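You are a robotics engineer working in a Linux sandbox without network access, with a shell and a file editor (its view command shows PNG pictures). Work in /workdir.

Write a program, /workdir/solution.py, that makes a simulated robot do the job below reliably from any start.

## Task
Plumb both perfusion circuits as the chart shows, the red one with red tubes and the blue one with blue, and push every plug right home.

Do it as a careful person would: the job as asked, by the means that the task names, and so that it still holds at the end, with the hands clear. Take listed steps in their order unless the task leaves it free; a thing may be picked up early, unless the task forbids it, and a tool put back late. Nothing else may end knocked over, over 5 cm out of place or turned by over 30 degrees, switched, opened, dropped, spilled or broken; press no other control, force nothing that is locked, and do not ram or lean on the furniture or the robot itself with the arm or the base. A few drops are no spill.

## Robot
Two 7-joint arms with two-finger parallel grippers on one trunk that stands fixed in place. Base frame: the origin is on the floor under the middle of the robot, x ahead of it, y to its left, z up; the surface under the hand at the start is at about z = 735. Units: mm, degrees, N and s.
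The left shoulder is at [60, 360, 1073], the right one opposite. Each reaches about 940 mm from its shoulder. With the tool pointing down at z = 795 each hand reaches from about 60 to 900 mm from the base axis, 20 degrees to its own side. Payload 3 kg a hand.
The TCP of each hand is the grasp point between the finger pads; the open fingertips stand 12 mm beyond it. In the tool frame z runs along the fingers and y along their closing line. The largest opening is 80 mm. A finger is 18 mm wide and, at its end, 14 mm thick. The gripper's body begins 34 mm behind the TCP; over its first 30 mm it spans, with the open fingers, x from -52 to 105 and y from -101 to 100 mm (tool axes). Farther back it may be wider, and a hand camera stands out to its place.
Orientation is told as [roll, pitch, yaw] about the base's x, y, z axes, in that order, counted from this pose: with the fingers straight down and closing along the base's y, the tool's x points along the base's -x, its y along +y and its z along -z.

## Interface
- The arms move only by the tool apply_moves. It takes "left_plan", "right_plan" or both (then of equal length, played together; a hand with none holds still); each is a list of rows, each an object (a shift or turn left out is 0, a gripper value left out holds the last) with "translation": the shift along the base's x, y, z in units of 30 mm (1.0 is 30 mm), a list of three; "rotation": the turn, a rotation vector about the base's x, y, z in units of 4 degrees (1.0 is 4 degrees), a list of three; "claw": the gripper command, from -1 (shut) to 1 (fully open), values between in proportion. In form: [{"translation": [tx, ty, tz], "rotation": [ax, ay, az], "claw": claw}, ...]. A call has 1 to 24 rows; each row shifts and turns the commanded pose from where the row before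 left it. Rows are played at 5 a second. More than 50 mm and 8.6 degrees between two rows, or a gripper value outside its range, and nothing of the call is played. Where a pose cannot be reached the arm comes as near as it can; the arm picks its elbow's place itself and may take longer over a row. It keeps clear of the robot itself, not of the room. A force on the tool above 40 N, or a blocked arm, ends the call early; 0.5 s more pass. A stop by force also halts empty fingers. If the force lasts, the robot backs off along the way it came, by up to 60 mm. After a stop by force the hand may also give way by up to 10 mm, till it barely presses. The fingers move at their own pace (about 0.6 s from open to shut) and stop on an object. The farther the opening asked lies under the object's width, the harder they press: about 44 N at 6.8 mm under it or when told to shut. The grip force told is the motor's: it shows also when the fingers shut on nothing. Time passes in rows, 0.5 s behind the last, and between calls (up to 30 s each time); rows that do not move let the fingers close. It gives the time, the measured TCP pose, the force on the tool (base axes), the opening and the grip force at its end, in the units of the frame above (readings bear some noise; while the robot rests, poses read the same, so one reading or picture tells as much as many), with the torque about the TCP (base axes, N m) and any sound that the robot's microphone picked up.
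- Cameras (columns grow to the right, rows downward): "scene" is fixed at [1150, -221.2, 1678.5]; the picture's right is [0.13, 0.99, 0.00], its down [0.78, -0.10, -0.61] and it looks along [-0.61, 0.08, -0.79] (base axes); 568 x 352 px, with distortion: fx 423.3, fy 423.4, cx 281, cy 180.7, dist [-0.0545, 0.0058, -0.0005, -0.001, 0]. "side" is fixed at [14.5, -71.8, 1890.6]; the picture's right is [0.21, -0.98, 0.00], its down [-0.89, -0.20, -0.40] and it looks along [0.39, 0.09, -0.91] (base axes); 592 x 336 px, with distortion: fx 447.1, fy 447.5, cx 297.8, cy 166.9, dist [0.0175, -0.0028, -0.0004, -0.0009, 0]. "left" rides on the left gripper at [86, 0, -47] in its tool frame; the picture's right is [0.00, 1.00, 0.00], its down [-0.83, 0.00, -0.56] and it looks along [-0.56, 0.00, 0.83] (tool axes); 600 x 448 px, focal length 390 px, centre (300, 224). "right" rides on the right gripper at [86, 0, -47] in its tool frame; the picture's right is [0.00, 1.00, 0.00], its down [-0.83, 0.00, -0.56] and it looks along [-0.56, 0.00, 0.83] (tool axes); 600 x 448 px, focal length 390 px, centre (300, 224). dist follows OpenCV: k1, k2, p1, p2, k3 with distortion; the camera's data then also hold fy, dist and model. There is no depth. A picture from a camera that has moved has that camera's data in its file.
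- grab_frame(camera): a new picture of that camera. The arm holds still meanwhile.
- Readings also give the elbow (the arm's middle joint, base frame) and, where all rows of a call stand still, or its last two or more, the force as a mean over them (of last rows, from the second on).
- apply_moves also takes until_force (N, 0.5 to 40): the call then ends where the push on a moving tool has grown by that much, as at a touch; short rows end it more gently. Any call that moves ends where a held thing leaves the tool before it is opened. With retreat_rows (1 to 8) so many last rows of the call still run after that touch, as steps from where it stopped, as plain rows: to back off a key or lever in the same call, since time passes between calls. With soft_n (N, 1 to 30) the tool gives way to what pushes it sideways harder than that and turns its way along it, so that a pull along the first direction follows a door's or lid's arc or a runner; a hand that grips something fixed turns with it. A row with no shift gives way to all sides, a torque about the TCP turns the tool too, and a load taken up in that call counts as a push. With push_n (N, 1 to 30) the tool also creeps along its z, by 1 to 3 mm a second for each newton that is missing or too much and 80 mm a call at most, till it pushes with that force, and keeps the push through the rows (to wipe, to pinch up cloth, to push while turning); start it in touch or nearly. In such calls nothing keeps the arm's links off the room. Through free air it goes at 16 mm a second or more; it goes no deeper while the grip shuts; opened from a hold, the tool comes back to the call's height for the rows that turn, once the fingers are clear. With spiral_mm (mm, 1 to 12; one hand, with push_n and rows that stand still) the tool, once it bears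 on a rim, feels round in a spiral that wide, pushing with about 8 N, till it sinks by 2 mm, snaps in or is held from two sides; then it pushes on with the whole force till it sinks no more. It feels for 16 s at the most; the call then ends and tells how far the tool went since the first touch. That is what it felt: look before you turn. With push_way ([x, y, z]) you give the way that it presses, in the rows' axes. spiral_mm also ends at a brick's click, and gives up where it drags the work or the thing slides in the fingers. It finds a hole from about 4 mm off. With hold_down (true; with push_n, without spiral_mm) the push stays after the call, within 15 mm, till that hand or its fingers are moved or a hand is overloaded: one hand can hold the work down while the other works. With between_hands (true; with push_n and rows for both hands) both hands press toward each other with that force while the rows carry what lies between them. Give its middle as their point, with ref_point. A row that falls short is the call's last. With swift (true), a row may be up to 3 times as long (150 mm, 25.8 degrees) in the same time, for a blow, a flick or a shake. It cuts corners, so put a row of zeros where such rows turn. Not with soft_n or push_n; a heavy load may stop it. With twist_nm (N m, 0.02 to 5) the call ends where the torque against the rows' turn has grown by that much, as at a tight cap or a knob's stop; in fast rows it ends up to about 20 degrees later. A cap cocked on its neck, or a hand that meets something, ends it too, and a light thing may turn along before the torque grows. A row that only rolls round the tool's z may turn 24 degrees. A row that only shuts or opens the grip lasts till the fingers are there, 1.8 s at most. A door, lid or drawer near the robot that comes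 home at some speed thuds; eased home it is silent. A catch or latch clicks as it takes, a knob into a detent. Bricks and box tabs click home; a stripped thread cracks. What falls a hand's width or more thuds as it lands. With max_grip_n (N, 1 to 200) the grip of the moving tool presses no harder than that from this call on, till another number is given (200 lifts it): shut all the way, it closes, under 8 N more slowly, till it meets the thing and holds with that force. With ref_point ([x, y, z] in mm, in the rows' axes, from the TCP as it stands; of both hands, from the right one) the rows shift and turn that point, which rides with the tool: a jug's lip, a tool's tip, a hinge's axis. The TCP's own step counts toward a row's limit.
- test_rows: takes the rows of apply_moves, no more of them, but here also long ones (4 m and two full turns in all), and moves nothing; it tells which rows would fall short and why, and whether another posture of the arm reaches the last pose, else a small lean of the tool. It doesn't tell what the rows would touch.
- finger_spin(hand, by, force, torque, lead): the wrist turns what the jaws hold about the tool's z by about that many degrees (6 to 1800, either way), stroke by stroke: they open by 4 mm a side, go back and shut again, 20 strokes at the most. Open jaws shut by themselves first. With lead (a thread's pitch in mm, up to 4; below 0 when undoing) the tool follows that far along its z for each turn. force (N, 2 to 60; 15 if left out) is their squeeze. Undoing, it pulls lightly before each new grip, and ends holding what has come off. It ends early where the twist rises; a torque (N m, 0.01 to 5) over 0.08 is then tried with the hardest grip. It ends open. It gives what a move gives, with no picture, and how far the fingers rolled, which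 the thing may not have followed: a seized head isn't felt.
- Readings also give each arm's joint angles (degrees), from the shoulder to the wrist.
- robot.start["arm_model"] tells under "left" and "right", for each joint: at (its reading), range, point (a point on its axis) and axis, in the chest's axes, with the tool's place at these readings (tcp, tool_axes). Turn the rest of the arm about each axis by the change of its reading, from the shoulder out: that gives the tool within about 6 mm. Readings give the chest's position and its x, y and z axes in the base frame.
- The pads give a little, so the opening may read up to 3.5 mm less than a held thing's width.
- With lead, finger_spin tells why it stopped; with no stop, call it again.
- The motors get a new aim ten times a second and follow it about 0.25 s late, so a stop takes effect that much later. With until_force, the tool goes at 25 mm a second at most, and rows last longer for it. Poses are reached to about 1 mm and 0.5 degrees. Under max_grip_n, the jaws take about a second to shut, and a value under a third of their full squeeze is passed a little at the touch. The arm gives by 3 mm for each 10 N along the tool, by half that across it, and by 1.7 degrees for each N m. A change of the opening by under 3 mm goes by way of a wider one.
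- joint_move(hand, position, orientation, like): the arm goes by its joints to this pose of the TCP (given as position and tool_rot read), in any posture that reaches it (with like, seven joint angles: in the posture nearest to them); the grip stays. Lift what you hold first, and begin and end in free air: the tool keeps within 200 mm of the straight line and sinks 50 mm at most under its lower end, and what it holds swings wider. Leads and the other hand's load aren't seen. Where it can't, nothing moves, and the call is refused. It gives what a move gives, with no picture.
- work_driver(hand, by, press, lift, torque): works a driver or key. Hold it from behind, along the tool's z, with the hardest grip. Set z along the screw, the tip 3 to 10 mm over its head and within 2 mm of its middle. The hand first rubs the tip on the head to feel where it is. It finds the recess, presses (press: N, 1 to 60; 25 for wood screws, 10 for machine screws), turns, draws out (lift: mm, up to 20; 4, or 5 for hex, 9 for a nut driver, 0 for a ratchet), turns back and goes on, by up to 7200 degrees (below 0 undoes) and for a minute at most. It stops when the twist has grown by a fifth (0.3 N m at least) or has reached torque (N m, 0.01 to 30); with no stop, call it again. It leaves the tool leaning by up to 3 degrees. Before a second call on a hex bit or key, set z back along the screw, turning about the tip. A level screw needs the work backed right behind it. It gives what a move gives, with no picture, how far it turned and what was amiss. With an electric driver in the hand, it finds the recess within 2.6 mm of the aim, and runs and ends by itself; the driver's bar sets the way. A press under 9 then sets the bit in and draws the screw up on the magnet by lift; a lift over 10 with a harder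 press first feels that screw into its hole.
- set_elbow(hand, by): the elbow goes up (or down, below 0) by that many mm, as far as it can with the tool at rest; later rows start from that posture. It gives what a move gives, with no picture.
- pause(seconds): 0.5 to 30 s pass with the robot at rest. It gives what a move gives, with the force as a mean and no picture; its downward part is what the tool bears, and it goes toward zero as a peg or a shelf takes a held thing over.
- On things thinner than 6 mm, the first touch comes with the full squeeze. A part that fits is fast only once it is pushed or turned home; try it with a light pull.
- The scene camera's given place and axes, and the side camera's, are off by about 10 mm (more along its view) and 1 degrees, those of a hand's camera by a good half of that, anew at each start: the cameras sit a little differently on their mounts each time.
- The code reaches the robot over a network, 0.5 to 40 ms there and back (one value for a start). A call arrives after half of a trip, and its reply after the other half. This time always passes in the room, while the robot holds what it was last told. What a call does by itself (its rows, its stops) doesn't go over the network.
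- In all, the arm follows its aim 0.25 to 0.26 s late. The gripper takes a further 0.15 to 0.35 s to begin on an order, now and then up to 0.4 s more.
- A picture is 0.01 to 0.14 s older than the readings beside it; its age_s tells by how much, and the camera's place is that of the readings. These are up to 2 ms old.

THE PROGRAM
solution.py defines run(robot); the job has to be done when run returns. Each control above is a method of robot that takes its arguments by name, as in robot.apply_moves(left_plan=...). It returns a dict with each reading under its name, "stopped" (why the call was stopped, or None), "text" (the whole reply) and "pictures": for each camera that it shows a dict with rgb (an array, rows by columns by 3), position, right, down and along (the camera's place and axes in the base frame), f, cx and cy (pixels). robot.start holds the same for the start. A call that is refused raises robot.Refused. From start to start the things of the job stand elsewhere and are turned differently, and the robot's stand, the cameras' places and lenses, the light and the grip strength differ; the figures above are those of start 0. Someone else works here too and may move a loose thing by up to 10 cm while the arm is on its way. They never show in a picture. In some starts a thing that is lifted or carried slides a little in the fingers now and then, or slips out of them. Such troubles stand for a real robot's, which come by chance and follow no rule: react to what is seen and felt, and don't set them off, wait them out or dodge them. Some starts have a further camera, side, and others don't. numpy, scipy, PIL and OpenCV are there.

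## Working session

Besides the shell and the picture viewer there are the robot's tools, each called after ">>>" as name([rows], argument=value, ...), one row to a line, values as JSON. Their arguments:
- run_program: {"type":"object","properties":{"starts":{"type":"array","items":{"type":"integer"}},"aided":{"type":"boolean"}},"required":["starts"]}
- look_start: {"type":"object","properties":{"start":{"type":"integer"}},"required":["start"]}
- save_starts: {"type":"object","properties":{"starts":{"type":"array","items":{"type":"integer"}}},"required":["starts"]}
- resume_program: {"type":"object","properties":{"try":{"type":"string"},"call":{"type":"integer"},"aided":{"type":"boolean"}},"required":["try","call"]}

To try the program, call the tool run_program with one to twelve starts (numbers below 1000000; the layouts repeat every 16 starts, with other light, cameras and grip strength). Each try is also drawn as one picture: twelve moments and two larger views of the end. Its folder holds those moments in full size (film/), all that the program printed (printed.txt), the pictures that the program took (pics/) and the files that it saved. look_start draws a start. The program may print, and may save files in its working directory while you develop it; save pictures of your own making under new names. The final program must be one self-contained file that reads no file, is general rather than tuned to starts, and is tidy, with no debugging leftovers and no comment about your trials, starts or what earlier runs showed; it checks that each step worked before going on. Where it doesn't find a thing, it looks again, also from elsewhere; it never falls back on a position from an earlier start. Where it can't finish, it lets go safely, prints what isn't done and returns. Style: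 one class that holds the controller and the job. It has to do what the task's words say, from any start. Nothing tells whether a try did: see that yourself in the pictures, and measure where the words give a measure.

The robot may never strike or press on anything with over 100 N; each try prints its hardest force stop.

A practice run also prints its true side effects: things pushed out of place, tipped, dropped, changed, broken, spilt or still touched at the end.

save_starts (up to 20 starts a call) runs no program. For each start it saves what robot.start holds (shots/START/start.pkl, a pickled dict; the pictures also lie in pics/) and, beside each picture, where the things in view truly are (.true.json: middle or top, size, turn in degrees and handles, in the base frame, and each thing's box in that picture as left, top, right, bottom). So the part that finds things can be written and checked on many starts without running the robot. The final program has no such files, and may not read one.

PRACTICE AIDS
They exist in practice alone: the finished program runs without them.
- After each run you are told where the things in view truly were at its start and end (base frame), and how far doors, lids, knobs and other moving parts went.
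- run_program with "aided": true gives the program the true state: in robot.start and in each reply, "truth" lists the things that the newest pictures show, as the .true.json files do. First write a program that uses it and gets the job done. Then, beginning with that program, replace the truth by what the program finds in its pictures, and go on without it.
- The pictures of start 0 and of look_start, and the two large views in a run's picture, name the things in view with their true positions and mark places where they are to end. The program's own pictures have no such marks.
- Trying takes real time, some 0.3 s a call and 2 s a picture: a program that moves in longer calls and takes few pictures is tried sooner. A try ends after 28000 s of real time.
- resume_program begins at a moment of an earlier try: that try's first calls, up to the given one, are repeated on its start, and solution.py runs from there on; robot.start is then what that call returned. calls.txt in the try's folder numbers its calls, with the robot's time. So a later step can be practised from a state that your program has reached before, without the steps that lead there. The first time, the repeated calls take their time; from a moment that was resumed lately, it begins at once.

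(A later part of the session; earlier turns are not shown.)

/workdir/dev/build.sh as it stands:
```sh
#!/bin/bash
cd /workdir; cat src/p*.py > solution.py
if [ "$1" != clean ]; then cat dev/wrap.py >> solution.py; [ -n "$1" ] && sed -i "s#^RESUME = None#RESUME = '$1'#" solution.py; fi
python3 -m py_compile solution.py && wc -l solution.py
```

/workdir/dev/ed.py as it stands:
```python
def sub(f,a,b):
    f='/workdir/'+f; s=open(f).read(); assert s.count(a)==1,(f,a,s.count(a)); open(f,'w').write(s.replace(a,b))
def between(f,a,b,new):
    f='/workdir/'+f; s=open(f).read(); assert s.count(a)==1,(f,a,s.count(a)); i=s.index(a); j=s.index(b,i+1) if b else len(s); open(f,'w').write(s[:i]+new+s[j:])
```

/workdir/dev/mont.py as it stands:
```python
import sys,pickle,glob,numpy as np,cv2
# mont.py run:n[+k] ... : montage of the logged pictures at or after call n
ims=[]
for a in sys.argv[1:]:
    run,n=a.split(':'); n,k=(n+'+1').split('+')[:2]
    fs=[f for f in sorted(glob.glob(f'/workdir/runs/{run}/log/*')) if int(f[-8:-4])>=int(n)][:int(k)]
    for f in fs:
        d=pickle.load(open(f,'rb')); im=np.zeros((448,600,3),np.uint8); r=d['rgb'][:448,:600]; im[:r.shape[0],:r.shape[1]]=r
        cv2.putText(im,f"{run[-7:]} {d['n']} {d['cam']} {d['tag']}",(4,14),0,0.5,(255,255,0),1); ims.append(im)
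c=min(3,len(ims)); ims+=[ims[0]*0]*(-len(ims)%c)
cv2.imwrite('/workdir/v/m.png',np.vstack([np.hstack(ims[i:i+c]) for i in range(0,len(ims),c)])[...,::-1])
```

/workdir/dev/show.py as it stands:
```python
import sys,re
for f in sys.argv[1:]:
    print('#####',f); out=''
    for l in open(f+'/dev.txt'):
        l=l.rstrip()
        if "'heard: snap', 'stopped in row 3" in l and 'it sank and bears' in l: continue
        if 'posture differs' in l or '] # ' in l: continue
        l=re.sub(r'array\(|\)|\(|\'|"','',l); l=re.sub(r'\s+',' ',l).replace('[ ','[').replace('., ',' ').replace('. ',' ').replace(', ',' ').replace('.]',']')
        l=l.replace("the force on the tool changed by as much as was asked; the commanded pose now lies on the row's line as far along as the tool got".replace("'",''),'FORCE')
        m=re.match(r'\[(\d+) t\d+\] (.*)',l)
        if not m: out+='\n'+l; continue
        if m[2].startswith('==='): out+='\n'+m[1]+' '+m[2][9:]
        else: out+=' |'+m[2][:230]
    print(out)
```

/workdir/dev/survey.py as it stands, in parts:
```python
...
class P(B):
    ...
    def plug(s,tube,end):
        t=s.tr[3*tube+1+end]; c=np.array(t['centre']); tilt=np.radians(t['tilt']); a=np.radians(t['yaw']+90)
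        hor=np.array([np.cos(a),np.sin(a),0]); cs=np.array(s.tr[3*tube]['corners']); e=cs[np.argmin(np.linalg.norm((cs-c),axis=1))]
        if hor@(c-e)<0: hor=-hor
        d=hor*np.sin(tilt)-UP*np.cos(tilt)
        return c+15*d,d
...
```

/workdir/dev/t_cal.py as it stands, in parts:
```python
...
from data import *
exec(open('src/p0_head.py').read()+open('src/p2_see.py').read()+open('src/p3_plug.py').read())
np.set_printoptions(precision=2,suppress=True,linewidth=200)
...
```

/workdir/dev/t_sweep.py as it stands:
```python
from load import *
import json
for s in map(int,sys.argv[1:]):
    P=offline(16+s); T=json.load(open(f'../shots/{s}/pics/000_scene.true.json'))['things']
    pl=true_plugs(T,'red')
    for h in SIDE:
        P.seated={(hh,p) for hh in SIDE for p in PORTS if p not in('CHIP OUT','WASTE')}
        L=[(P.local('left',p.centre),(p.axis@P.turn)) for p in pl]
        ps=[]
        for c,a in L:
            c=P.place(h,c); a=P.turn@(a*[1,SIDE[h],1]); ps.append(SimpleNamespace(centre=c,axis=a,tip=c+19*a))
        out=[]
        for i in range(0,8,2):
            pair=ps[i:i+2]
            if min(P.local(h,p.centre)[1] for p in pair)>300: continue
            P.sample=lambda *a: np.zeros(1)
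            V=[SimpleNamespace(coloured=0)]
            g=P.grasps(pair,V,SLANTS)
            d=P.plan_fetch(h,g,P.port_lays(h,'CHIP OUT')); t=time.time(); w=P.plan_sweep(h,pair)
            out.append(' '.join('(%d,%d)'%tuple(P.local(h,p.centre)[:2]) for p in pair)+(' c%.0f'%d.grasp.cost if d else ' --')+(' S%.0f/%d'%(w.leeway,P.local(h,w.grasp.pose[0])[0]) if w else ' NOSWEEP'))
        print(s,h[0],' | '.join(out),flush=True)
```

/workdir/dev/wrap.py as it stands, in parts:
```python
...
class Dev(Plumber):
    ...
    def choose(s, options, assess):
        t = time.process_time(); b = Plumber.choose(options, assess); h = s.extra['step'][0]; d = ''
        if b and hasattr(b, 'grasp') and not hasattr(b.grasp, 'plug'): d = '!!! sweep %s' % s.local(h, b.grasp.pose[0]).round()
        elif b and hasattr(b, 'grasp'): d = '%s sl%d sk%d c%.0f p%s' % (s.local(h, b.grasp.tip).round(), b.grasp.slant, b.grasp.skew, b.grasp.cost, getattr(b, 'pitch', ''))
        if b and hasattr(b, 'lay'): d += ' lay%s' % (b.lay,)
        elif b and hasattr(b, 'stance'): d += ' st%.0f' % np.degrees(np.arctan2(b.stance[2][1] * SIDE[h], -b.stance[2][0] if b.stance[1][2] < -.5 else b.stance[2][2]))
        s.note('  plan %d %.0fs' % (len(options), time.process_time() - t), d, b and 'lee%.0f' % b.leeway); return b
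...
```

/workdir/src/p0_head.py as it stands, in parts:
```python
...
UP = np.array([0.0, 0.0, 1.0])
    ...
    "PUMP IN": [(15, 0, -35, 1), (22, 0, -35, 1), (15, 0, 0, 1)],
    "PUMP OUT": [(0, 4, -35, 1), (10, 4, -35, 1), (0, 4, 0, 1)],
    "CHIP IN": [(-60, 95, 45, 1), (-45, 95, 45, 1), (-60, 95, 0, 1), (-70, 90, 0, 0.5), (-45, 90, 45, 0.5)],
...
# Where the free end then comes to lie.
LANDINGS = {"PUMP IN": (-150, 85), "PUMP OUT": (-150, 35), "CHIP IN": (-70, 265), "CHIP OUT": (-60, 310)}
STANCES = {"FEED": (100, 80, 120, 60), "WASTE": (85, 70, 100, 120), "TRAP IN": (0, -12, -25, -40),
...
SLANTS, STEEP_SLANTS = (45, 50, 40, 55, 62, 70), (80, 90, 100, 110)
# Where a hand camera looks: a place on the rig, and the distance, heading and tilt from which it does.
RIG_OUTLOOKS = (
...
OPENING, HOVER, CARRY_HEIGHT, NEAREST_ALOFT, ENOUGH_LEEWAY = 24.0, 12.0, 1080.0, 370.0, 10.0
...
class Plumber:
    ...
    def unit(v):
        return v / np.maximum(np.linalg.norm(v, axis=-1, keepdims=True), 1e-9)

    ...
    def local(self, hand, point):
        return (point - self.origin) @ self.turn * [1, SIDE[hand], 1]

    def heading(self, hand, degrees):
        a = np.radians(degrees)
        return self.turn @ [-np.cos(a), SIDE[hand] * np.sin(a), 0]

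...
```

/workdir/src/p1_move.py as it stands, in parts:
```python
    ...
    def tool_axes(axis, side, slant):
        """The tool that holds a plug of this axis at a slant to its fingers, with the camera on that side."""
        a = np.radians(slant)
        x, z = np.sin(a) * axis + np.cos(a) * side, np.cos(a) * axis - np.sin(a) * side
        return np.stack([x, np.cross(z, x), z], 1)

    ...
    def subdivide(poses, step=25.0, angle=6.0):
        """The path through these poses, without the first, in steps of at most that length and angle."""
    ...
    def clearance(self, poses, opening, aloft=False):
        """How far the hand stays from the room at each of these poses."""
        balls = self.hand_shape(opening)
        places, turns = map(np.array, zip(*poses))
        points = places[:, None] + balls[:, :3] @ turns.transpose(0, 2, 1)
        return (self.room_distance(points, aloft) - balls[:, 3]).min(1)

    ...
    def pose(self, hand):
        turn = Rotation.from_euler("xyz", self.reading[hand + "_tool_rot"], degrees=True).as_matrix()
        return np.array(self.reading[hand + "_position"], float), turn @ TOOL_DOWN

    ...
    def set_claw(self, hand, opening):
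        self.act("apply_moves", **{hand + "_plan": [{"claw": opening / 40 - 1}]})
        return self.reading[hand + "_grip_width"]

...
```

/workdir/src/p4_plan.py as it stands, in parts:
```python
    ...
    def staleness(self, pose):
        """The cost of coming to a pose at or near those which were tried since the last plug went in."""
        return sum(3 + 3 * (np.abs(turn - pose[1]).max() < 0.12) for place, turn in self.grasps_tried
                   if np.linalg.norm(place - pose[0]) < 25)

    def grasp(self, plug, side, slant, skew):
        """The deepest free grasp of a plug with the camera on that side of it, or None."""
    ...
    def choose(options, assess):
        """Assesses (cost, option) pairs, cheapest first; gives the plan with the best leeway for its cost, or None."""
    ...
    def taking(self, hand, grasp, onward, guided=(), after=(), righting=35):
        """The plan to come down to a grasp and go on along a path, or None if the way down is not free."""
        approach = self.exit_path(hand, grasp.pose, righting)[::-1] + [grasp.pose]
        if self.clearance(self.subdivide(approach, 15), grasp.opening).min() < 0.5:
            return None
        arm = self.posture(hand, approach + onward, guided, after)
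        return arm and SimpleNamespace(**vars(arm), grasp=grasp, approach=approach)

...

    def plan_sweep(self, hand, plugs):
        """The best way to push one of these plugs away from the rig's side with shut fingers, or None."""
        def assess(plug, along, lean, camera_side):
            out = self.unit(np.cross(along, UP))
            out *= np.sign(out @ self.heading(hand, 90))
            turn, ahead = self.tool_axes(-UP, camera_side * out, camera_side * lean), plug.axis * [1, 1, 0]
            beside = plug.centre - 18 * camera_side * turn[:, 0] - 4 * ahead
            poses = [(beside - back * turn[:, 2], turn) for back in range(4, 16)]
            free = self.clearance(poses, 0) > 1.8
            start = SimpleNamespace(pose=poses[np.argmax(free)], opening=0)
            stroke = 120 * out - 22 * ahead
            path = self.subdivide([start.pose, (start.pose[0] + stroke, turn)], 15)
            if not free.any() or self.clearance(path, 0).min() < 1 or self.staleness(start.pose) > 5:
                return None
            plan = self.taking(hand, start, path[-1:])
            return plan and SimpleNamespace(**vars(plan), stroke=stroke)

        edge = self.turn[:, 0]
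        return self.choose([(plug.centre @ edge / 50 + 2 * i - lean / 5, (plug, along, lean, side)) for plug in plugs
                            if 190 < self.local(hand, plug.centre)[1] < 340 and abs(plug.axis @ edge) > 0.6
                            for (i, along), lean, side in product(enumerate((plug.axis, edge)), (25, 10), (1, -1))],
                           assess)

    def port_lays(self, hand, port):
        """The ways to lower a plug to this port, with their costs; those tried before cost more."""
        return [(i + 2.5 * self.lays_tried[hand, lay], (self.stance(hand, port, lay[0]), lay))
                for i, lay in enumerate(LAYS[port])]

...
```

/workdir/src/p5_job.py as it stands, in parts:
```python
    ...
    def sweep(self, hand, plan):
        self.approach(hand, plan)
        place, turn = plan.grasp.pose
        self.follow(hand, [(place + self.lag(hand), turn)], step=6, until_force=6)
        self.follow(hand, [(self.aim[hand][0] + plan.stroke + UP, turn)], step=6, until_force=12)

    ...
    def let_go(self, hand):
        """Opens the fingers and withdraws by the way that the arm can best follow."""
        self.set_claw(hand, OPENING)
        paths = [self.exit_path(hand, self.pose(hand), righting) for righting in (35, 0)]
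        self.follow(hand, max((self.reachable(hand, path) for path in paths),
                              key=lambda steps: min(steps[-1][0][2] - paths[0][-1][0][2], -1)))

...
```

>>> run_program(starts=[60,50,52,51,47], aided=true)

```text
start 60: the program ran to its end; ended at 1218 s after 636 calls; force stops 1, the hardest at 40 N; side effects: none; picture: runs/021_start60/film.png
truly, at the start (base frame, mm): red tube middle [684.0, 190.0, 739.0]; red plug middle [554.0, 198.0, 741.0], turned -94.0 degrees; red plug middle [815.0, 182.0, 741.0], turned -94.0 degrees; red tube middle [665.0, 254.0, 739.0]; red plug middle [536.0, 278.0, 741.0], turned -100.0 degrees; red plug middle [793.0, 230.0, 741.0], turned -100.0 degrees; red tube middle [618.0, 320.0, 739.0]; red plug middle [487.0, 328.0, 741.0], turned -93.0 degrees; red plug middle [748.0, 313.0, 741.0], turned -93.0 degrees; red tube middle [586.0, 358.0, 739.0]; red plug middle [455.0, 361.0, 741.0], turned -92.0 degrees; red plug middle [717.0, 354.0, 741.0], turned -92.0 degrees; blue tube middle [653.0, -333.0, 739.0]; blue plug middle [526.0, -301.0, 741.0], turned -100.0 degrees; blue plug middle [775.0, -380.0, 741.0], turned -114.0 degrees; blue tube middle [679.0, -334.0, 740.0]
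truly, at the end (base frame, mm): red tube middle [559.0, 106.0, 873.0]; red plug middle [510.0, 96.0, 784.0], turned -106.0 degrees; red plug middle [605.0, 135.0, 830.0], turned 45.0 degrees; red tube middle [566.0, 11.0, 837.0]; red plug middle [510.0, 40.0, 784.0], turned -46.0 degrees; red plug middle [595.0, 24.0, 792.0], turned 85.0 degrees; red tube middle [623.0, -24.0, 810.0]; red plug middle [595.0, -20.0, 792.0], turned -91.0 degrees; red plug middle [703.0, -9.0, 785.0], turned -90.0 degrees; red tube middle [685.0, 87.0, 835.0]; red plug middle [703.0, 39.0, 785.0], turned 90.0 degrees; red plug middle [735.0, 135.0, 830.0], turned 4.0 degrees; blue tube middle [684.0, -187.0, 836.0]; blue plug middle [735.0, -235.0, 830.0], turned -3.0 degrees; blue plug middle [703.0, -139.0, 785.0], turned -91.0 degrees; blue tube middle [559.0, -209.0, 874.0]
Both circuits are plumbed and every plug is home.
seated 16 calls 636

start 50: the program ran to its end; ended at 1169 s after 649 calls; force stops 0; side effects: none; picture: runs/021_start50/film.png
truly, at the start (base frame, mm): red tube middle [502.0, 208.0, 739.0]; red plug middle [372.0, 219.0, 741.0], turned -95.0 degrees; red plug middle [633.0, 196.0, 741.0], turned -95.0 degrees; red tube middle [572.0, 298.0, 739.0]; red plug middle [442.0, 281.0, 742.0], turned -82.0 degrees; red plug middle [703.0, 311.0, 741.0], turned -87.0 degrees; red tube middle [447.0, 295.0, 739.0]; red plug middle [316.0, 309.0, 741.0], turned -95.0 degrees; red plug middle [577.0, 285.0, 741.0], turned -93.0 degrees; red tube middle [541.0, 410.0, 739.0]; red plug middle [419.0, 460.0, 741.0], turned -112.0 degrees; red plug middle [662.0, 361.0, 741.0], turned -112.0 degrees; blue tube middle [515.0, -348.0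, 740.0]; blue plug middle [387.0, -318.0, 742.0], turned -104.0 degrees; blue plug middle [643.0, -373.0, 741.0], turned -99.0 degrees; blue tube middle [451.0, -340.0, 739.0]
truly, at the end (base frame, mm): red tube middle [416.0, 12.0, 838.0]; red plug middle [360.0, 40.0, 784.0], turned -34.0 degrees; red plug middle [445.0, 24.0, 792.0], turned 75.0 degrees; red tube middle [408.0, 107.0, 873.0]; red plug middle [360.0, 96.0, 784.0], turned -59.0 degrees; red plug middle [455.0, 135.0, 830.0], turned 0.0 degrees; red tube middle [535.0, 87.0, 836.0]; red plug middle [553.0, 39.0, 785.0], turned 90.0 degrees; red plug middle [585.0, 135.0, 830.0], turned 7.0 degrees; red tube middle [474.0, -32.0, 796.0]; red plug middle [445.0, -20.0, 792.0], turned -89.0 degrees; red plug middle [553.0, -9.0, 785.0], turned -89.0 degrees; blue tube middle [419.0, -111.0, 837.0]; blue plug middle [360.0, -140.0, 784.0], turned -147.0 degrees; blue plug middle [445.0, -124.0, 792.0], turned 96.0 degrees; blue tube middle [534.0, -187.0, 836.0]
Both circuits are plumbed and every plug is home.
seated 16 calls 637

start 52: the program ran to its end; ended at 1149 s after 631 calls; force stops 1, the hardest at 40 N; side effects: none; picture: runs/021_start52/film.png
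truly, at the start (base frame, mm): red tube middle [645.0, 203.0, 739.0]; red plug middle [519.0, 241.0, 741.0], turned -107.0 degrees; red plug middle [770.0, 165.0, 741.0], turned -107.0 degrees; red tube middle [518.0, 185.0, 741.0]; red plug middle [388.0, 198.0, 741.0], turned -94.0 degrees; red plug middle [646.0, 160.0, 752.0], turned -104.0 degrees; red tube middle [668.0, 255.0, 739.0]; red plug middle [540.0, 281.0, 741.0], turned -101.0 degrees; red plug middle [796.0, 229.0, 741.0], turned -101.0 degrees; red tube middle [532.0, 365.0, 739.0]; red plug middle [402.0, 346.0, 741.0], turned -82.0 degrees; red plug middle [661.0, 384.0, 741.0], turned -82.0 degrees; blue tube middle [565.0, -318.0, 739.0]; blue plug middle [434.0, -304.0, 741.0], turned -96.0 degrees; blue plug middle [695.0, -332.0, 741.0], turned -96.0 degrees; blue tube middle [555.0, -359.0, 739.0]
truly, at the end (base frame, mm): red tube middle [508.0, 107.0, 873.0]; red plug middle [460.0, 96.0, 784.0], turned -60.0 degrees; red plug middle [555.0, 135.0, 830.0], turned 2.0 degrees; red tube middle [634.0, 86.0, 836.0]; red plug middle [653.0, 39.0, 785.0], turned 90.0 degrees; red plug middle [685.0, 135.0, 830.0], turned 8.0 degrees; red tube middle [516.0, 11.0, 838.0]; red plug middle [460.0, 40.0, 784.0], turned -45.0 degrees; red plug middle [545.0, 24.0, 792.0], turned 69.0 degrees; red tube middle [572.0, -23.0, 835.0]; red plug middle [652.0, -9.0, 786.0], turned 91.0 degrees; red plug middle [545.0, -20.0, 792.0], turned 91.0 degrees; blue tube middle [577.0, -65.0, 798.0]; blue plug middle [653.0, -91.0, 785.0], turned 90.0 degrees; blue plug middle [545.0, -80.0, 792.0], turned 94.0 degrees; blue tube middle [634.0, -187.0, 836.0]
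red TRAP IN: the fingers did not close on one plug
Both circuits are plumbed and every plug is home.
seated 16 calls 630

start 51: the program ran to its end; ended at 1134 s after 633 calls; force stops 0; side effects: none; picture: runs/021_start51/film.png
truly, at the start (base frame, mm): red tube middle [675.0, 350.0, 739.0]; red plug middle [556.0, 296.0, 741.0], turned -65.0 degrees; red plug middle [795.0, 404.0, 741.0], turned -67.0 degrees; red tube middle [561.0, 335.0, 739.0]; red plug middle [435.0, 372.0, 741.0], turned -103.0 degrees; red plug middle [684.0, 289.0, 741.0], turned -111.0 degrees; red tube middle [626.0, 427.0, 739.0]; red plug middle [496.0, 444.0, 741.0], turned -97.0 degrees; red plug middle [756.0, 410.0, 741.0], turned -97.0 degrees; red tube middle [580.0, 509.0, 739.0]; red plug middle [451.0, 530.0, 741.0], turned -99.0 degrees; red plug middle [709.0, 488.0, 741.0], turned -99.0 degrees; blue tube middle [551.0, -238.0, 739.0]; blue plug middle [421.0, -253.0, 741.0], turned -83.0 degrees; blue plug middle [681.0, -223.0, 741.0], turned -83.0 degrees; blue tube middle [586.0, -290.0, 739.0]
truly, at the end (base frame, mm): red tube middle [457.0, 205.0, 873.0]; red plug middle [410.0, 196.0, 784.0], turned -102.0 degrees; red plug middle [505.0, 235.0, 830.0], turned 34.0 degrees; red tube middle [527.0, 69.0, 794.0]; red plug middle [603.0, 91.0, 785.0], turned 90.0 degrees; red plug middle [495.0, 80.0, 792.0], turned 87.0 degrees; red tube middle [467.0, 112.0, 838.0]; red plug middle [410.0, 140.0, 784.0], turned -31.0 degrees; red plug middle [495.0, 124.0, 792.0], turned 76.0 degrees; red tube middle [585.0, 187.0, 836.0]; red plug middle [635.0, 235.0, 830.0], turned -176.0 degrees; red plug middle [603.0, 139.0, 785.0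], turned -90.0 degrees; blue tube middle [459.0, -107.0, 873.0]; blue plug middle [410.0, -96.0, 784.0], turned -121.0 degrees; blue plug middle [505.0, -135.0, 830.0], turned 180.0 degrees; blue tube middle [464.0, -8.0, 836.0]
Both circuits are plumbed and every plug is home.
seated 16 calls 633

start 47: the program ran to its end; ended at 1117 s after 622 calls; force stops 1, the hardest at 40 N; side effects: none; picture: runs/021_start47/film.png
truly, at the start (base frame, mm): red tube middle [523.0, 131.0, 740.0]; red plug middle [401.0, 84.0, 741.0], turned -69.0 degrees; red plug middle [645.0, 180.0, 741.0], turned -68.0 degrees; red tube middle [559.0, 127.0, 739.0]; red plug middle [445.0, 192.0, 741.0], turned -124.0 degrees; red plug middle [680.0, 79.0, 741.0], turned -108.0 degrees; red tube middle [580.0, 216.0, 739.0]; red plug middle [450.0, 210.0, 741.0], turned -88.0 degrees; red plug middle [711.0, 223.0, 741.0], turned -87.0 degrees; red tube middle [486.0, 297.0, 739.0]; red plug middle [357.0, 275.0, 741.0], turned -80.0 degrees; red plug middle [615.0, 320.0, 741.0], turned -80.0 degrees; blue tube middle [562.0, -412.0, 739.0]; blue plug middle [431.0, -407.0, 741.0], turned -92.0 degrees; blue plug middle [693.0, -417.0, 741.0], turned -92.0 degrees; blue tube middle [584.0, -469.0, 739.0]
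truly, at the end (base frame, mm): red tube middle [585.0, -13.0, 837.0]; red plug middle [635.0, 35.0, 830.0], turned -170.0 degrees; red plug middle [603.0, -61.0, 785.0], turned -90.0 degrees; red tube middle [458.0, 7.0, 873.0]; red plug middle [410.0, -4.0, 784.0], turned -60.0 degrees; red plug middle [505.0, 35.0, 830.0], turned 2.0 degrees; red tube middle [467.0, -88.0, 837.0]; red plug middle [410.0, -60.0, 784.0], turned -32.0 degrees; red plug middle [495.0, -76.0, 792.0], turned 85.0 degrees; red tube middle [527.0, -114.0, 835.0]; red plug middle [603.0, -109.0, 785.0], turned 90.0 degrees; red plug middle [495.0, -120.0, 792.0], turned 90.0 degrees; blue tube middle [470.0, -212.0, 839.0]; blue plug middle [410.0, -240.0, 784.0], turned -148.0 degrees; blue plug middle [496.0, -224.0, 793.0], turned 94.0 degrees; blue tube middle [522.0, -174.0, 793.0]
Both circuits are plumbed and every plug is home.
seated 16 calls 622
```

```bash
cd /workdir; cat > dev/ev.py <<'E'
import sys,re,glob
# events only
for f in sys.argv[1:]:
    step=''; out=[]; ins=[]; lee=[]
    for l in open(f+'/dev.txt'):
        l=l.rstrip()
        if '=== seat' in l: step=' '.join(l.split()[4:-2]); continue
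        if m:=re.search(r'\]   in (\S+) (\S+) (\S+)',l): ins.append(float(m[1]))
        if "'heard: snap', 'stopped in row 3" in l and 'it sank and bears' in l: continue
        if any(k in l for k in ('!!!','stopped','short','heard','REFUSED','Trace','Error','cal False','table')) or ('inspected' in l and '8 {}' not in l):
            l=re.sub(r'array\(|\)|\(|\'|"','',l); l=re.sub(r'\s+',' ',l).replace('[ ','[').replace('., ',' ').replace('. ',' ').replace(', ',' ').replace('.]',']')
            l=re.sub(r'the force on the tool changed by as much.*tool got','FORCE',l).replace('joint_move it found no way there; nothing moved','')
            l=re.sub(r'^\[(\d+) t\d+\]',r'\1',l)
            if 'REFUSED' in l and out and 'REFUSED' in out[-1]: out[-1]+='+'; continue
            out.append(step+': '+l[:260])
    print('#####',f[5:],'depths %.1f..%.1f'%(min(ins),max(ins)) if ins else ''); print('\n'.join(out))
E
python3 dev/ev.py runs/021_*
```

```text
##### 021_start47 depths 3.4..9.1
l CHIP IN #1: 302 plan 8 0s !!! sweep [-81 325 19] lee26
r CHIP IN #1: 383 plan 8 0s !!! sweep [-87 243 18] lee17
r CHIP IN #1: 388 apply_moves [stopped in row 20 right hand: the force on the tool passed its limit at 40 N the readings are from after the stop; the commanded pose is now the measured one]
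r CHIP IN #1: 388 short [-1.6 13.6 -0 ] [-15 25 -8 140 51 35 -156] [0.2 -0.8 0.3]
r TRAP OUT #1: 452 apply_moves [stopped in row 3 right hand: FORCE]
r WASTE #1: 588 apply_moves [stopped in row 3 right hand: FORCE]
##### 021_start50 depths 7.7..11.2
l CHIP IN #1: 299 plan 8 0s !!! sweep [-99 254 18] lee14
l CHIP IN #1: 305 apply_moves [stopped in row 21 left hand: FORCE]
l CHIP IN #1: 305 short [-3.9 -11.8 -0.8] [-98 -57 112 152 101 75 -163] [-0.7 -0.2 0.2]
l CHIP IN #2: 333 REFUSED  [-43 -65 102 138 46 59 91] [-41 -74 107 132 39 60 94]+
r CHIP IN #1: 384 plan 8 0s !!! sweep [-84 251 18] lee8
r CHIP IN #2: 418 REFUSED  [-37 -82 100 151 65 66 73] [-32 -85 107 146 56 60 80]+++++++++
##### 021_start51 depths 6.5..10.2
l FEED #1: 73 apply_moves [stopped in row 5 left hand: FORCE]
l CHIP OUT #1: 434 table
l CHIP OUT #1: 446 table
r CHIP OUT #1: 529 plan 8 0s !!! sweep [-92 237 20] lee14
##### 021_start52 depths 6.7..9.3
: 25 cal False 8 [575.9 -50.8 734.9] 1.0037735117790543
l TRAP IN #1: 246 !!! setback the fingers did not close on one plug w 23.7
l TRAP IN #1: 250 apply_moves [heard: thud thud]
r TRAP OUT #1: 448 apply_moves [the right tool went since the first touch: [-0.5 0.0 -5.5] heard: snap stopped in row 3 right hand: the force on the tool passed its limit at 40 N the readings are from after the stop; the commanded pose is now the measured one]
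l CHIP OUT #1: 459 plan 8 0s !!! sweep [-53 275 18] lee34
l CHIP OUT #2: 485 REFUSED  [43 64 -49 40 -11 128 -59] [1 16 5 90 7 94 14]
##### 021_start60 depths 6.6..9.0
r CHIP IN #1: 363 plan 8 0s !!! sweep [-80 276 18] lee39
r CHIP IN #1: 368 apply_moves [stopped in row 16 right hand: the force on the tool passed its limit at 40 N the readings are from after the stop; the commanded pose is now the measured one]
r CHIP IN #1: 368 short [-19.9 35.3 2.7] [-12 36 3 118 30 43 -144] [-1.2 -0.4 0.6]
l CHIP OUT #1: 446 plan 8 0s !!! sweep [-64 232 21] lee40
l CHIP OUT #1: 450 apply_moves [stopped in row 11 left hand: FORCE]
l CHIP OUT #1: 451 apply_moves [stopped in row 7 left hand: FORCE]
l CHIP OUT #1: 451 short [-18.4 -88.5 2.7] [2 32 11 128 50 25 -126] [-0.4 0.3 0.4]
l CHIP OUT #2: 460 plan 8 0s !!! sweep [-63 254 18] lee41
```

```bash
cd /workdir; python3 dev/mont.py 021_start47:389 021_start50:306 021_start60:369 021_start60:452 021_start52:243+3 021_start52:446 021_start47:450; python3 dev/show.py runs/021_start52 | grep -E 'l TRAP IN|r TRAP OUT|l PUMP OUT|r PUMP OUT' | cut -c1-600;  python3 dev/show.py runs/021_start47 | grep -E 'r TRAP OUT|r WASTE' | cut -c1-400; grep -n "^2[45][0-9] " runs/021_start52/calls.txt | head -14 | tr '\n' ';'
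```

```text
168 l PUMP OUT #1 cpu 76 |plugs 3 4 |plan 0 0s None |plan 0 0s None |plan 258 0s [-190 394 7] sl45 sk0 c0 p45 lee18 |plan 3 0s lay0 4 -35 1 lee19 |picked 0.96 w 11.6 true -0.1 0.3 |plan 3 0s lay0 4 -35 1 lee19 |in 8.2 -0.2 -0.6 w 11.6
200 r PUMP OUT #1 cpu 86 |plugs 3 6 |plan 0 0s None |plan 0 0s None |plan 339 0s [-156 252 7] sl55 sk0 c2 p45 lee18 |plan 3 0s lay0 4 -35 1 lee18 |picked 0.97 w 11.6 true -0.1 -0.1 |plan 3 0s lay0 4 -35 1 lee18 |in 9.0 -0.2 -1.0 w 11.6
232 l TRAP IN #1 cpu 96 |plugs 3 1 |tube [-190 21 2] 1.00/0.87 |plan 144 0s [-188 31 3] sl45 sk-30 c29 p st0 lee21 |!!! setback the fingers did not close on one plug w 23.7 |apply_moves [heard: thud thud]
250 l TRAP IN #2 cpu 110 |plugs 3 1 |tube [-183 95 4] 1.00/0.90 |plan 148 0s [-183 95 4] sl45 sk0 c0 p st0 lee21 |picked 0.99 w 11.8 true 0.2 0.0 |in 6.7 -0.5 0.3 w 11.8
416 r TRAP OUT #1 cpu 166 |plugs 3 1 |tube [-30 273 2] 1.00/0.88 |plan 195 1s [-30 273 2] sl50 sk0 c1 p st-0 lee9 |picked 0.99 w 12.1 |apply_moves [the right tool went since the first touch: [-0.5 0.0 -5.5] heard: snap stopped in row 3 right hand: the force on the tool passed its limit at 40 N the readings are from after the stop; the commanded pose is now the me |in 8.2 0.9 0.6 w 11.8
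422 r TRAP OUT #1 cpu 160 |plugs 3 1 |tube [-51 280 1] 1.00/0.84 |plan 230 1s [-51 280 1] sl40 sk0 c1 p st0 lee11 |picked 0.98 w 11.5 true 4.0 2.3 |apply_moves [stopped in row 3 right hand: FORCE] |in 3.4 -3.1 -0.8 w 11.5
558 r WASTE #1 cpu 186 |plugs 3 1 |tube [-44 337 1] 1.00/0.84 |plan 168 0s [-44 337 1] sl45 sk0 c0 p st85 lee19 |picked 0.98 w 11.9 |apply_moves [stopped in row 3 right hand: FORCE] |in 6.9 -0.3 0.7 w 11.9 |inspected left 8 {} |inspected right 8 {} |END 16 cpu 195
240:240 476.2 s apply_moves;241:241 479.9 s joint_move;242:242 482.4 s apply_moves;243:243 482.7 s grab_frame;244:244 484.1 s apply_moves;245:245 485.6 s apply_moves;246:246 491.1 s apply_moves;247:247 491.4 s grab_frame;248:248 491.8 s grab_frame;249:249 493.2 s apply_moves;250:250 496.9 s apply_moves;251:251 499.3 s joint_move;252:252 499.6 s grab_frame;253:253 503.7 s joint_move;
```

View /workdir/v/m.png

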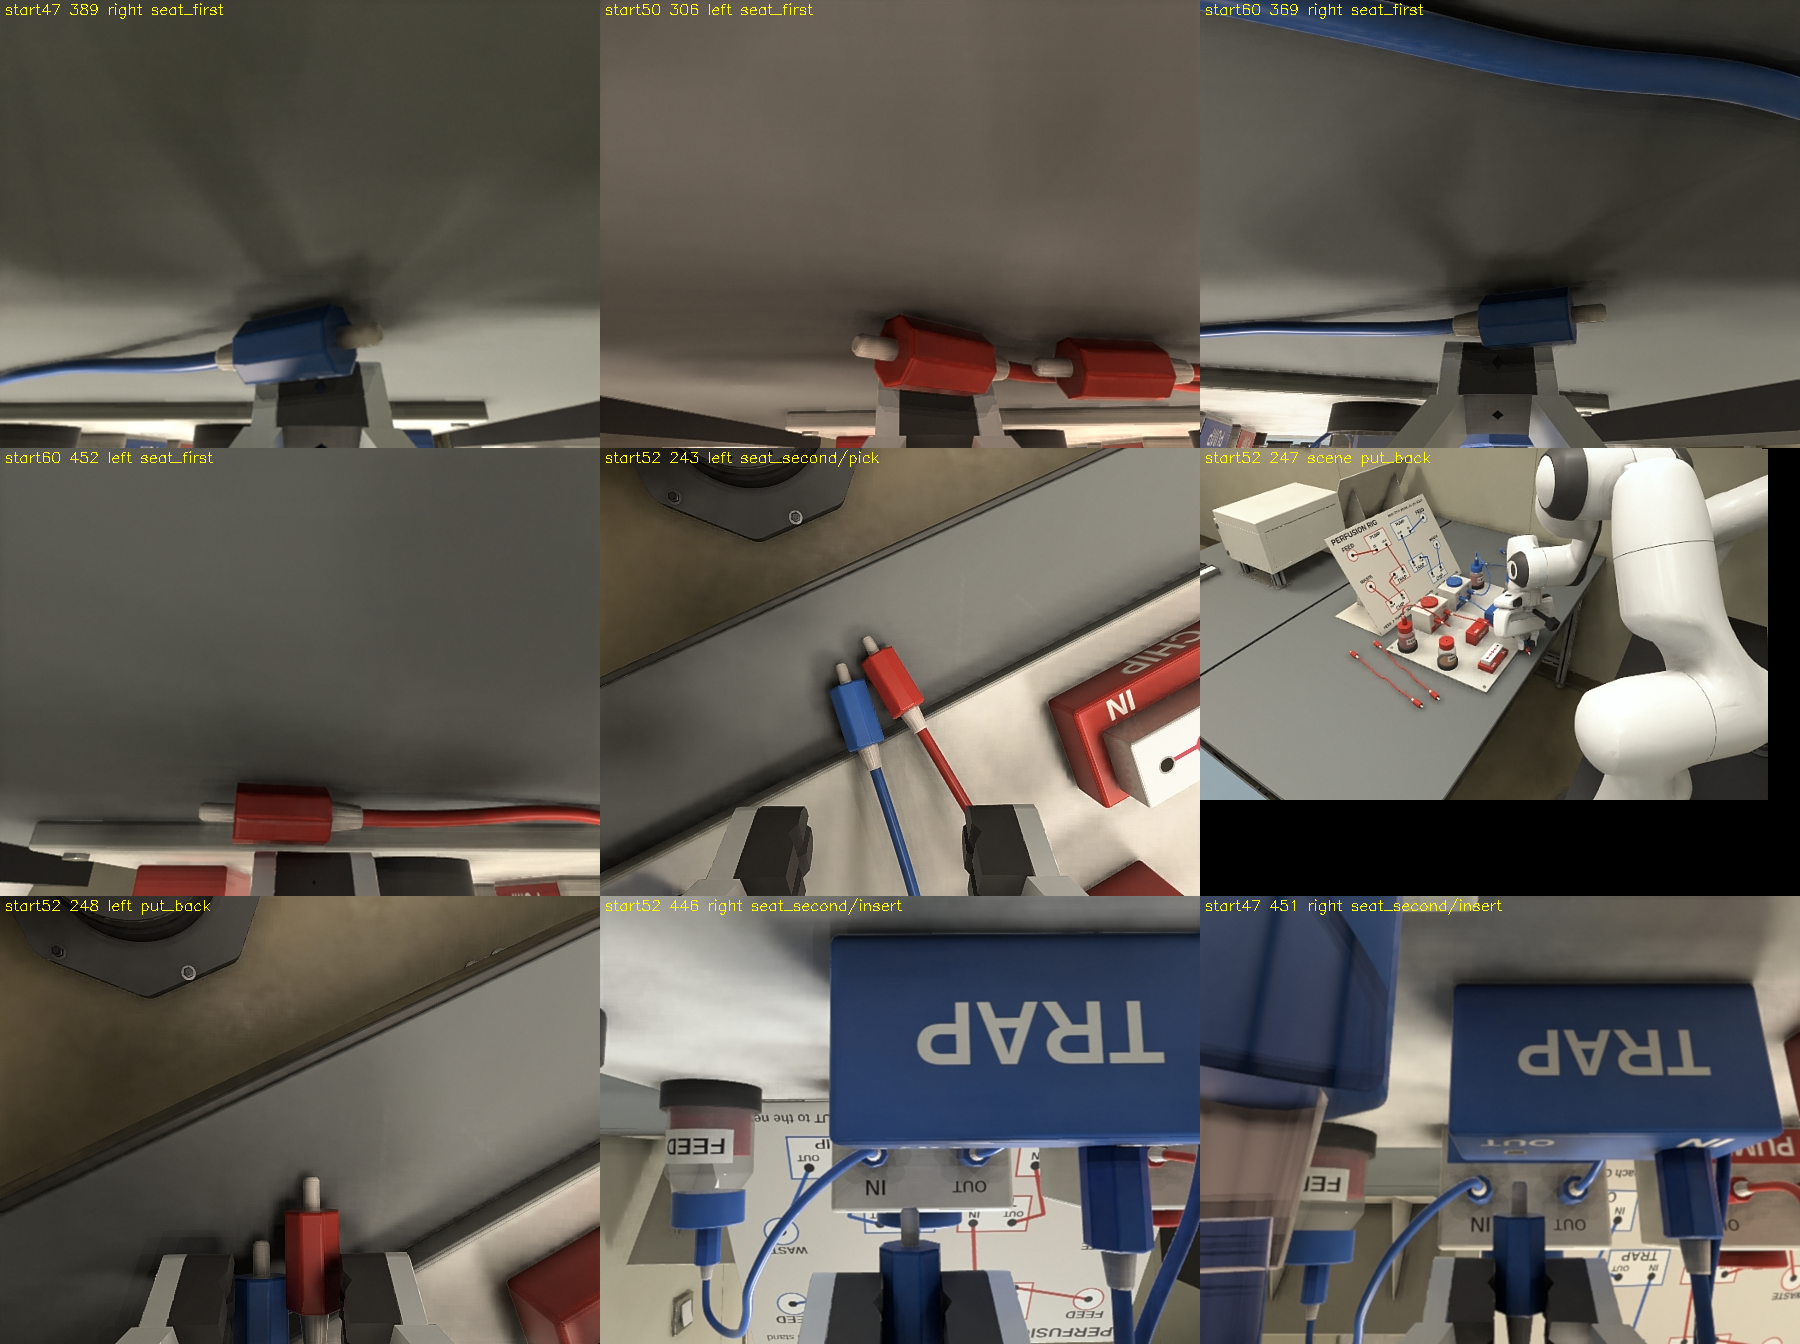

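```bash
cd /workdir/dev; python3 - <<'E'
from ed import *
between('src/p4_plan.py','    def plan_sweep(','    def port_lays','''    def plan_sweep(self, hand, plugs):
        """The best way to push one of these plugs away from the rig's side with shut fingers, or None.

        Leaning fingers get in nearer to the rig but tend to wedge the plug, so their stroke is short.
        """
        def assess(plug, along, lean, length, camera_side):
            out = self.unit(np.cross(along, UP))
            out *= np.sign(out @ self.heading(hand, 90))
            turn, ahead = self.tool_axes(-UP, camera_side * out, camera_side * lean), plug.axis * [1, 1, 0]
            beside = plug.centre - 18 * camera_side * turn[:, 0] - 4 * ahead
            poses = [(beside - back * turn[:, 2], turn) for back in range(4, 11 + lean // 5)]
            free = self.clearance(poses, 0) > 1.8
            start = SimpleNamespace(pose=poses[np.argmax(free)], opening=0)
            stroke = length * (out - 0.2 * ahead)
            path = self.subdivide([start.pose, (start.pose[0] + stroke, turn)], 15)
            if not free.any() or self.clearance(path, 0).min() < 1 or self.staleness(start.pose) > 8:
                return None
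            plan = self.taking(hand, start, path[-1:])
            return plan and SimpleNamespace(**vars(plan), stroke=stroke)

        edge = self.turn[:, 0]
        return self.choose([(plug.centre @ edge / 50 + i + lean / 3, (plug, along, lean, length, side)) for plug in plugs
                            if 190 < self.local(hand, plug.centre)[1] < 340 and abs(plug.axis @ edge) > 0.6
                            for (i, along), (lean, length), side
                            in product(enumerate((plug.axis, edge)), SWEEPS, (1, -1))], assess)

''')
sub('src/p0_head.py','''# Where a hand camera looks''','''# Ways to push a plug aside: the fingers' lean and the length of the stroke.
SWEEPS = ((-8, 110), (0, 110), (10, 35), (25, 22))
# Where a hand camera looks''')
sub('src/p0_head.py','[(0, 4, -35, 1), (10, 4, -35, 1), (0, 4, 0, 1)]','[(0, 9, -35, 1), (10, 9, -35, 1), (0, 9, 0, 1)]')
sub('src/p0_head.py','"PUMP OUT": (-150, 35)','"PUMP OUT": (-150, 50)')
sub('src/p5_job.py','''        self.set_claw(hand, OPENING)
        paths''','''        width = self.reading[hand + "_grip_width"]
        self.set_claw(hand, min(width + 12, 80) if self.reading[hand + "_grasp_force"] > 5 else max(width, OPENING))
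        paths''')
sub('src/p5_job.py','''step=6, until_force=12)''','''step=3, until_force=6)''')
sub('dev/wrap.py',"d = '!!! sweep %s' % s.local(h, b.grasp.pose[0]).round()","d = '!!! sweep %s %.0f lean%.0f' % (s.local(h, b.grasp.pose[0]).round(), np.linalg.norm(b.stroke), np.degrees(np.arccos(-b.grasp.pose[1][2, 2])))")
sub('dev/t_sweep.py',"' S%.0f/%d'%(w.leeway,","' S%.0f/%d/%d'%(w.leeway,np.linalg.norm(w.stroke),")
E
python3 t_sweep.py 0 2 3 12 15; python3 - <<'E'
import pickle,glob
for f in sorted(glob.glob('/workdir/runs/021_start52/log/*'))[15:40:3]:
    d=pickle.load(open(f,'rb'))['state']; print(d['left_grip_width'],d['left_grasp_force'],d['right_grip_width'],d['right_grasp_force'],end=' | ')
E
```

```text
0 l (-54,258) (198,273) c16 S26/22/-49 | (-194,305) (55,270) c1 S11/112/-190
0 r (-54,258) (198,273) c16 S21/22/-49 | (-194,305) (55,270) c1 S34/112/47
2 l (-98,269) (153,245) -- S18/112/-96
2 r (-98,269) (153,245) -- S12/112/-96
3 l (34,247) (266,351) c18 S38/24/37 | (-86,321) (154,240) c10 S14/112/-86
3 r (34,247) (266,351) c18 S41/24/37 | (-86,321) (154,240) c9 S17/112/-86
12 l (-68,247) (184,233) -- S41/22/-65 | (-86,327) (162,282) c3 S35/112/-85
12 r (-68,247) (184,233) -- S38/22/-65 | (-86,327) (162,282) c2 S32/112/-85
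15 l (-122,235) (114,326) c0 S17/22/-114 | (-75,339) (151,229) c3 S22/112/-82
15 r (-122,235) (114,326) c2 S14/22/-114 | (-75,339) (151,229) c3 S18/112/-82
80.2 0.1 80.1 0.0 | 80.2 0.0 80.1 0.0 | 11.5 33.7 80.1 0.0 | 23.9 0.2 80.1 0.1 | 12.7 34.7 80.1 0.0 | 24.3 0.0 80.1 0.0 | 24.3 0.2 11.3 34.2 | 24.3 0.1 24.0 0.0 | 24.3 0.1 11.9 34.2 | 
```

```bash
cd /workdir; dev/build.sh
```

```text
1306 solution.py
```

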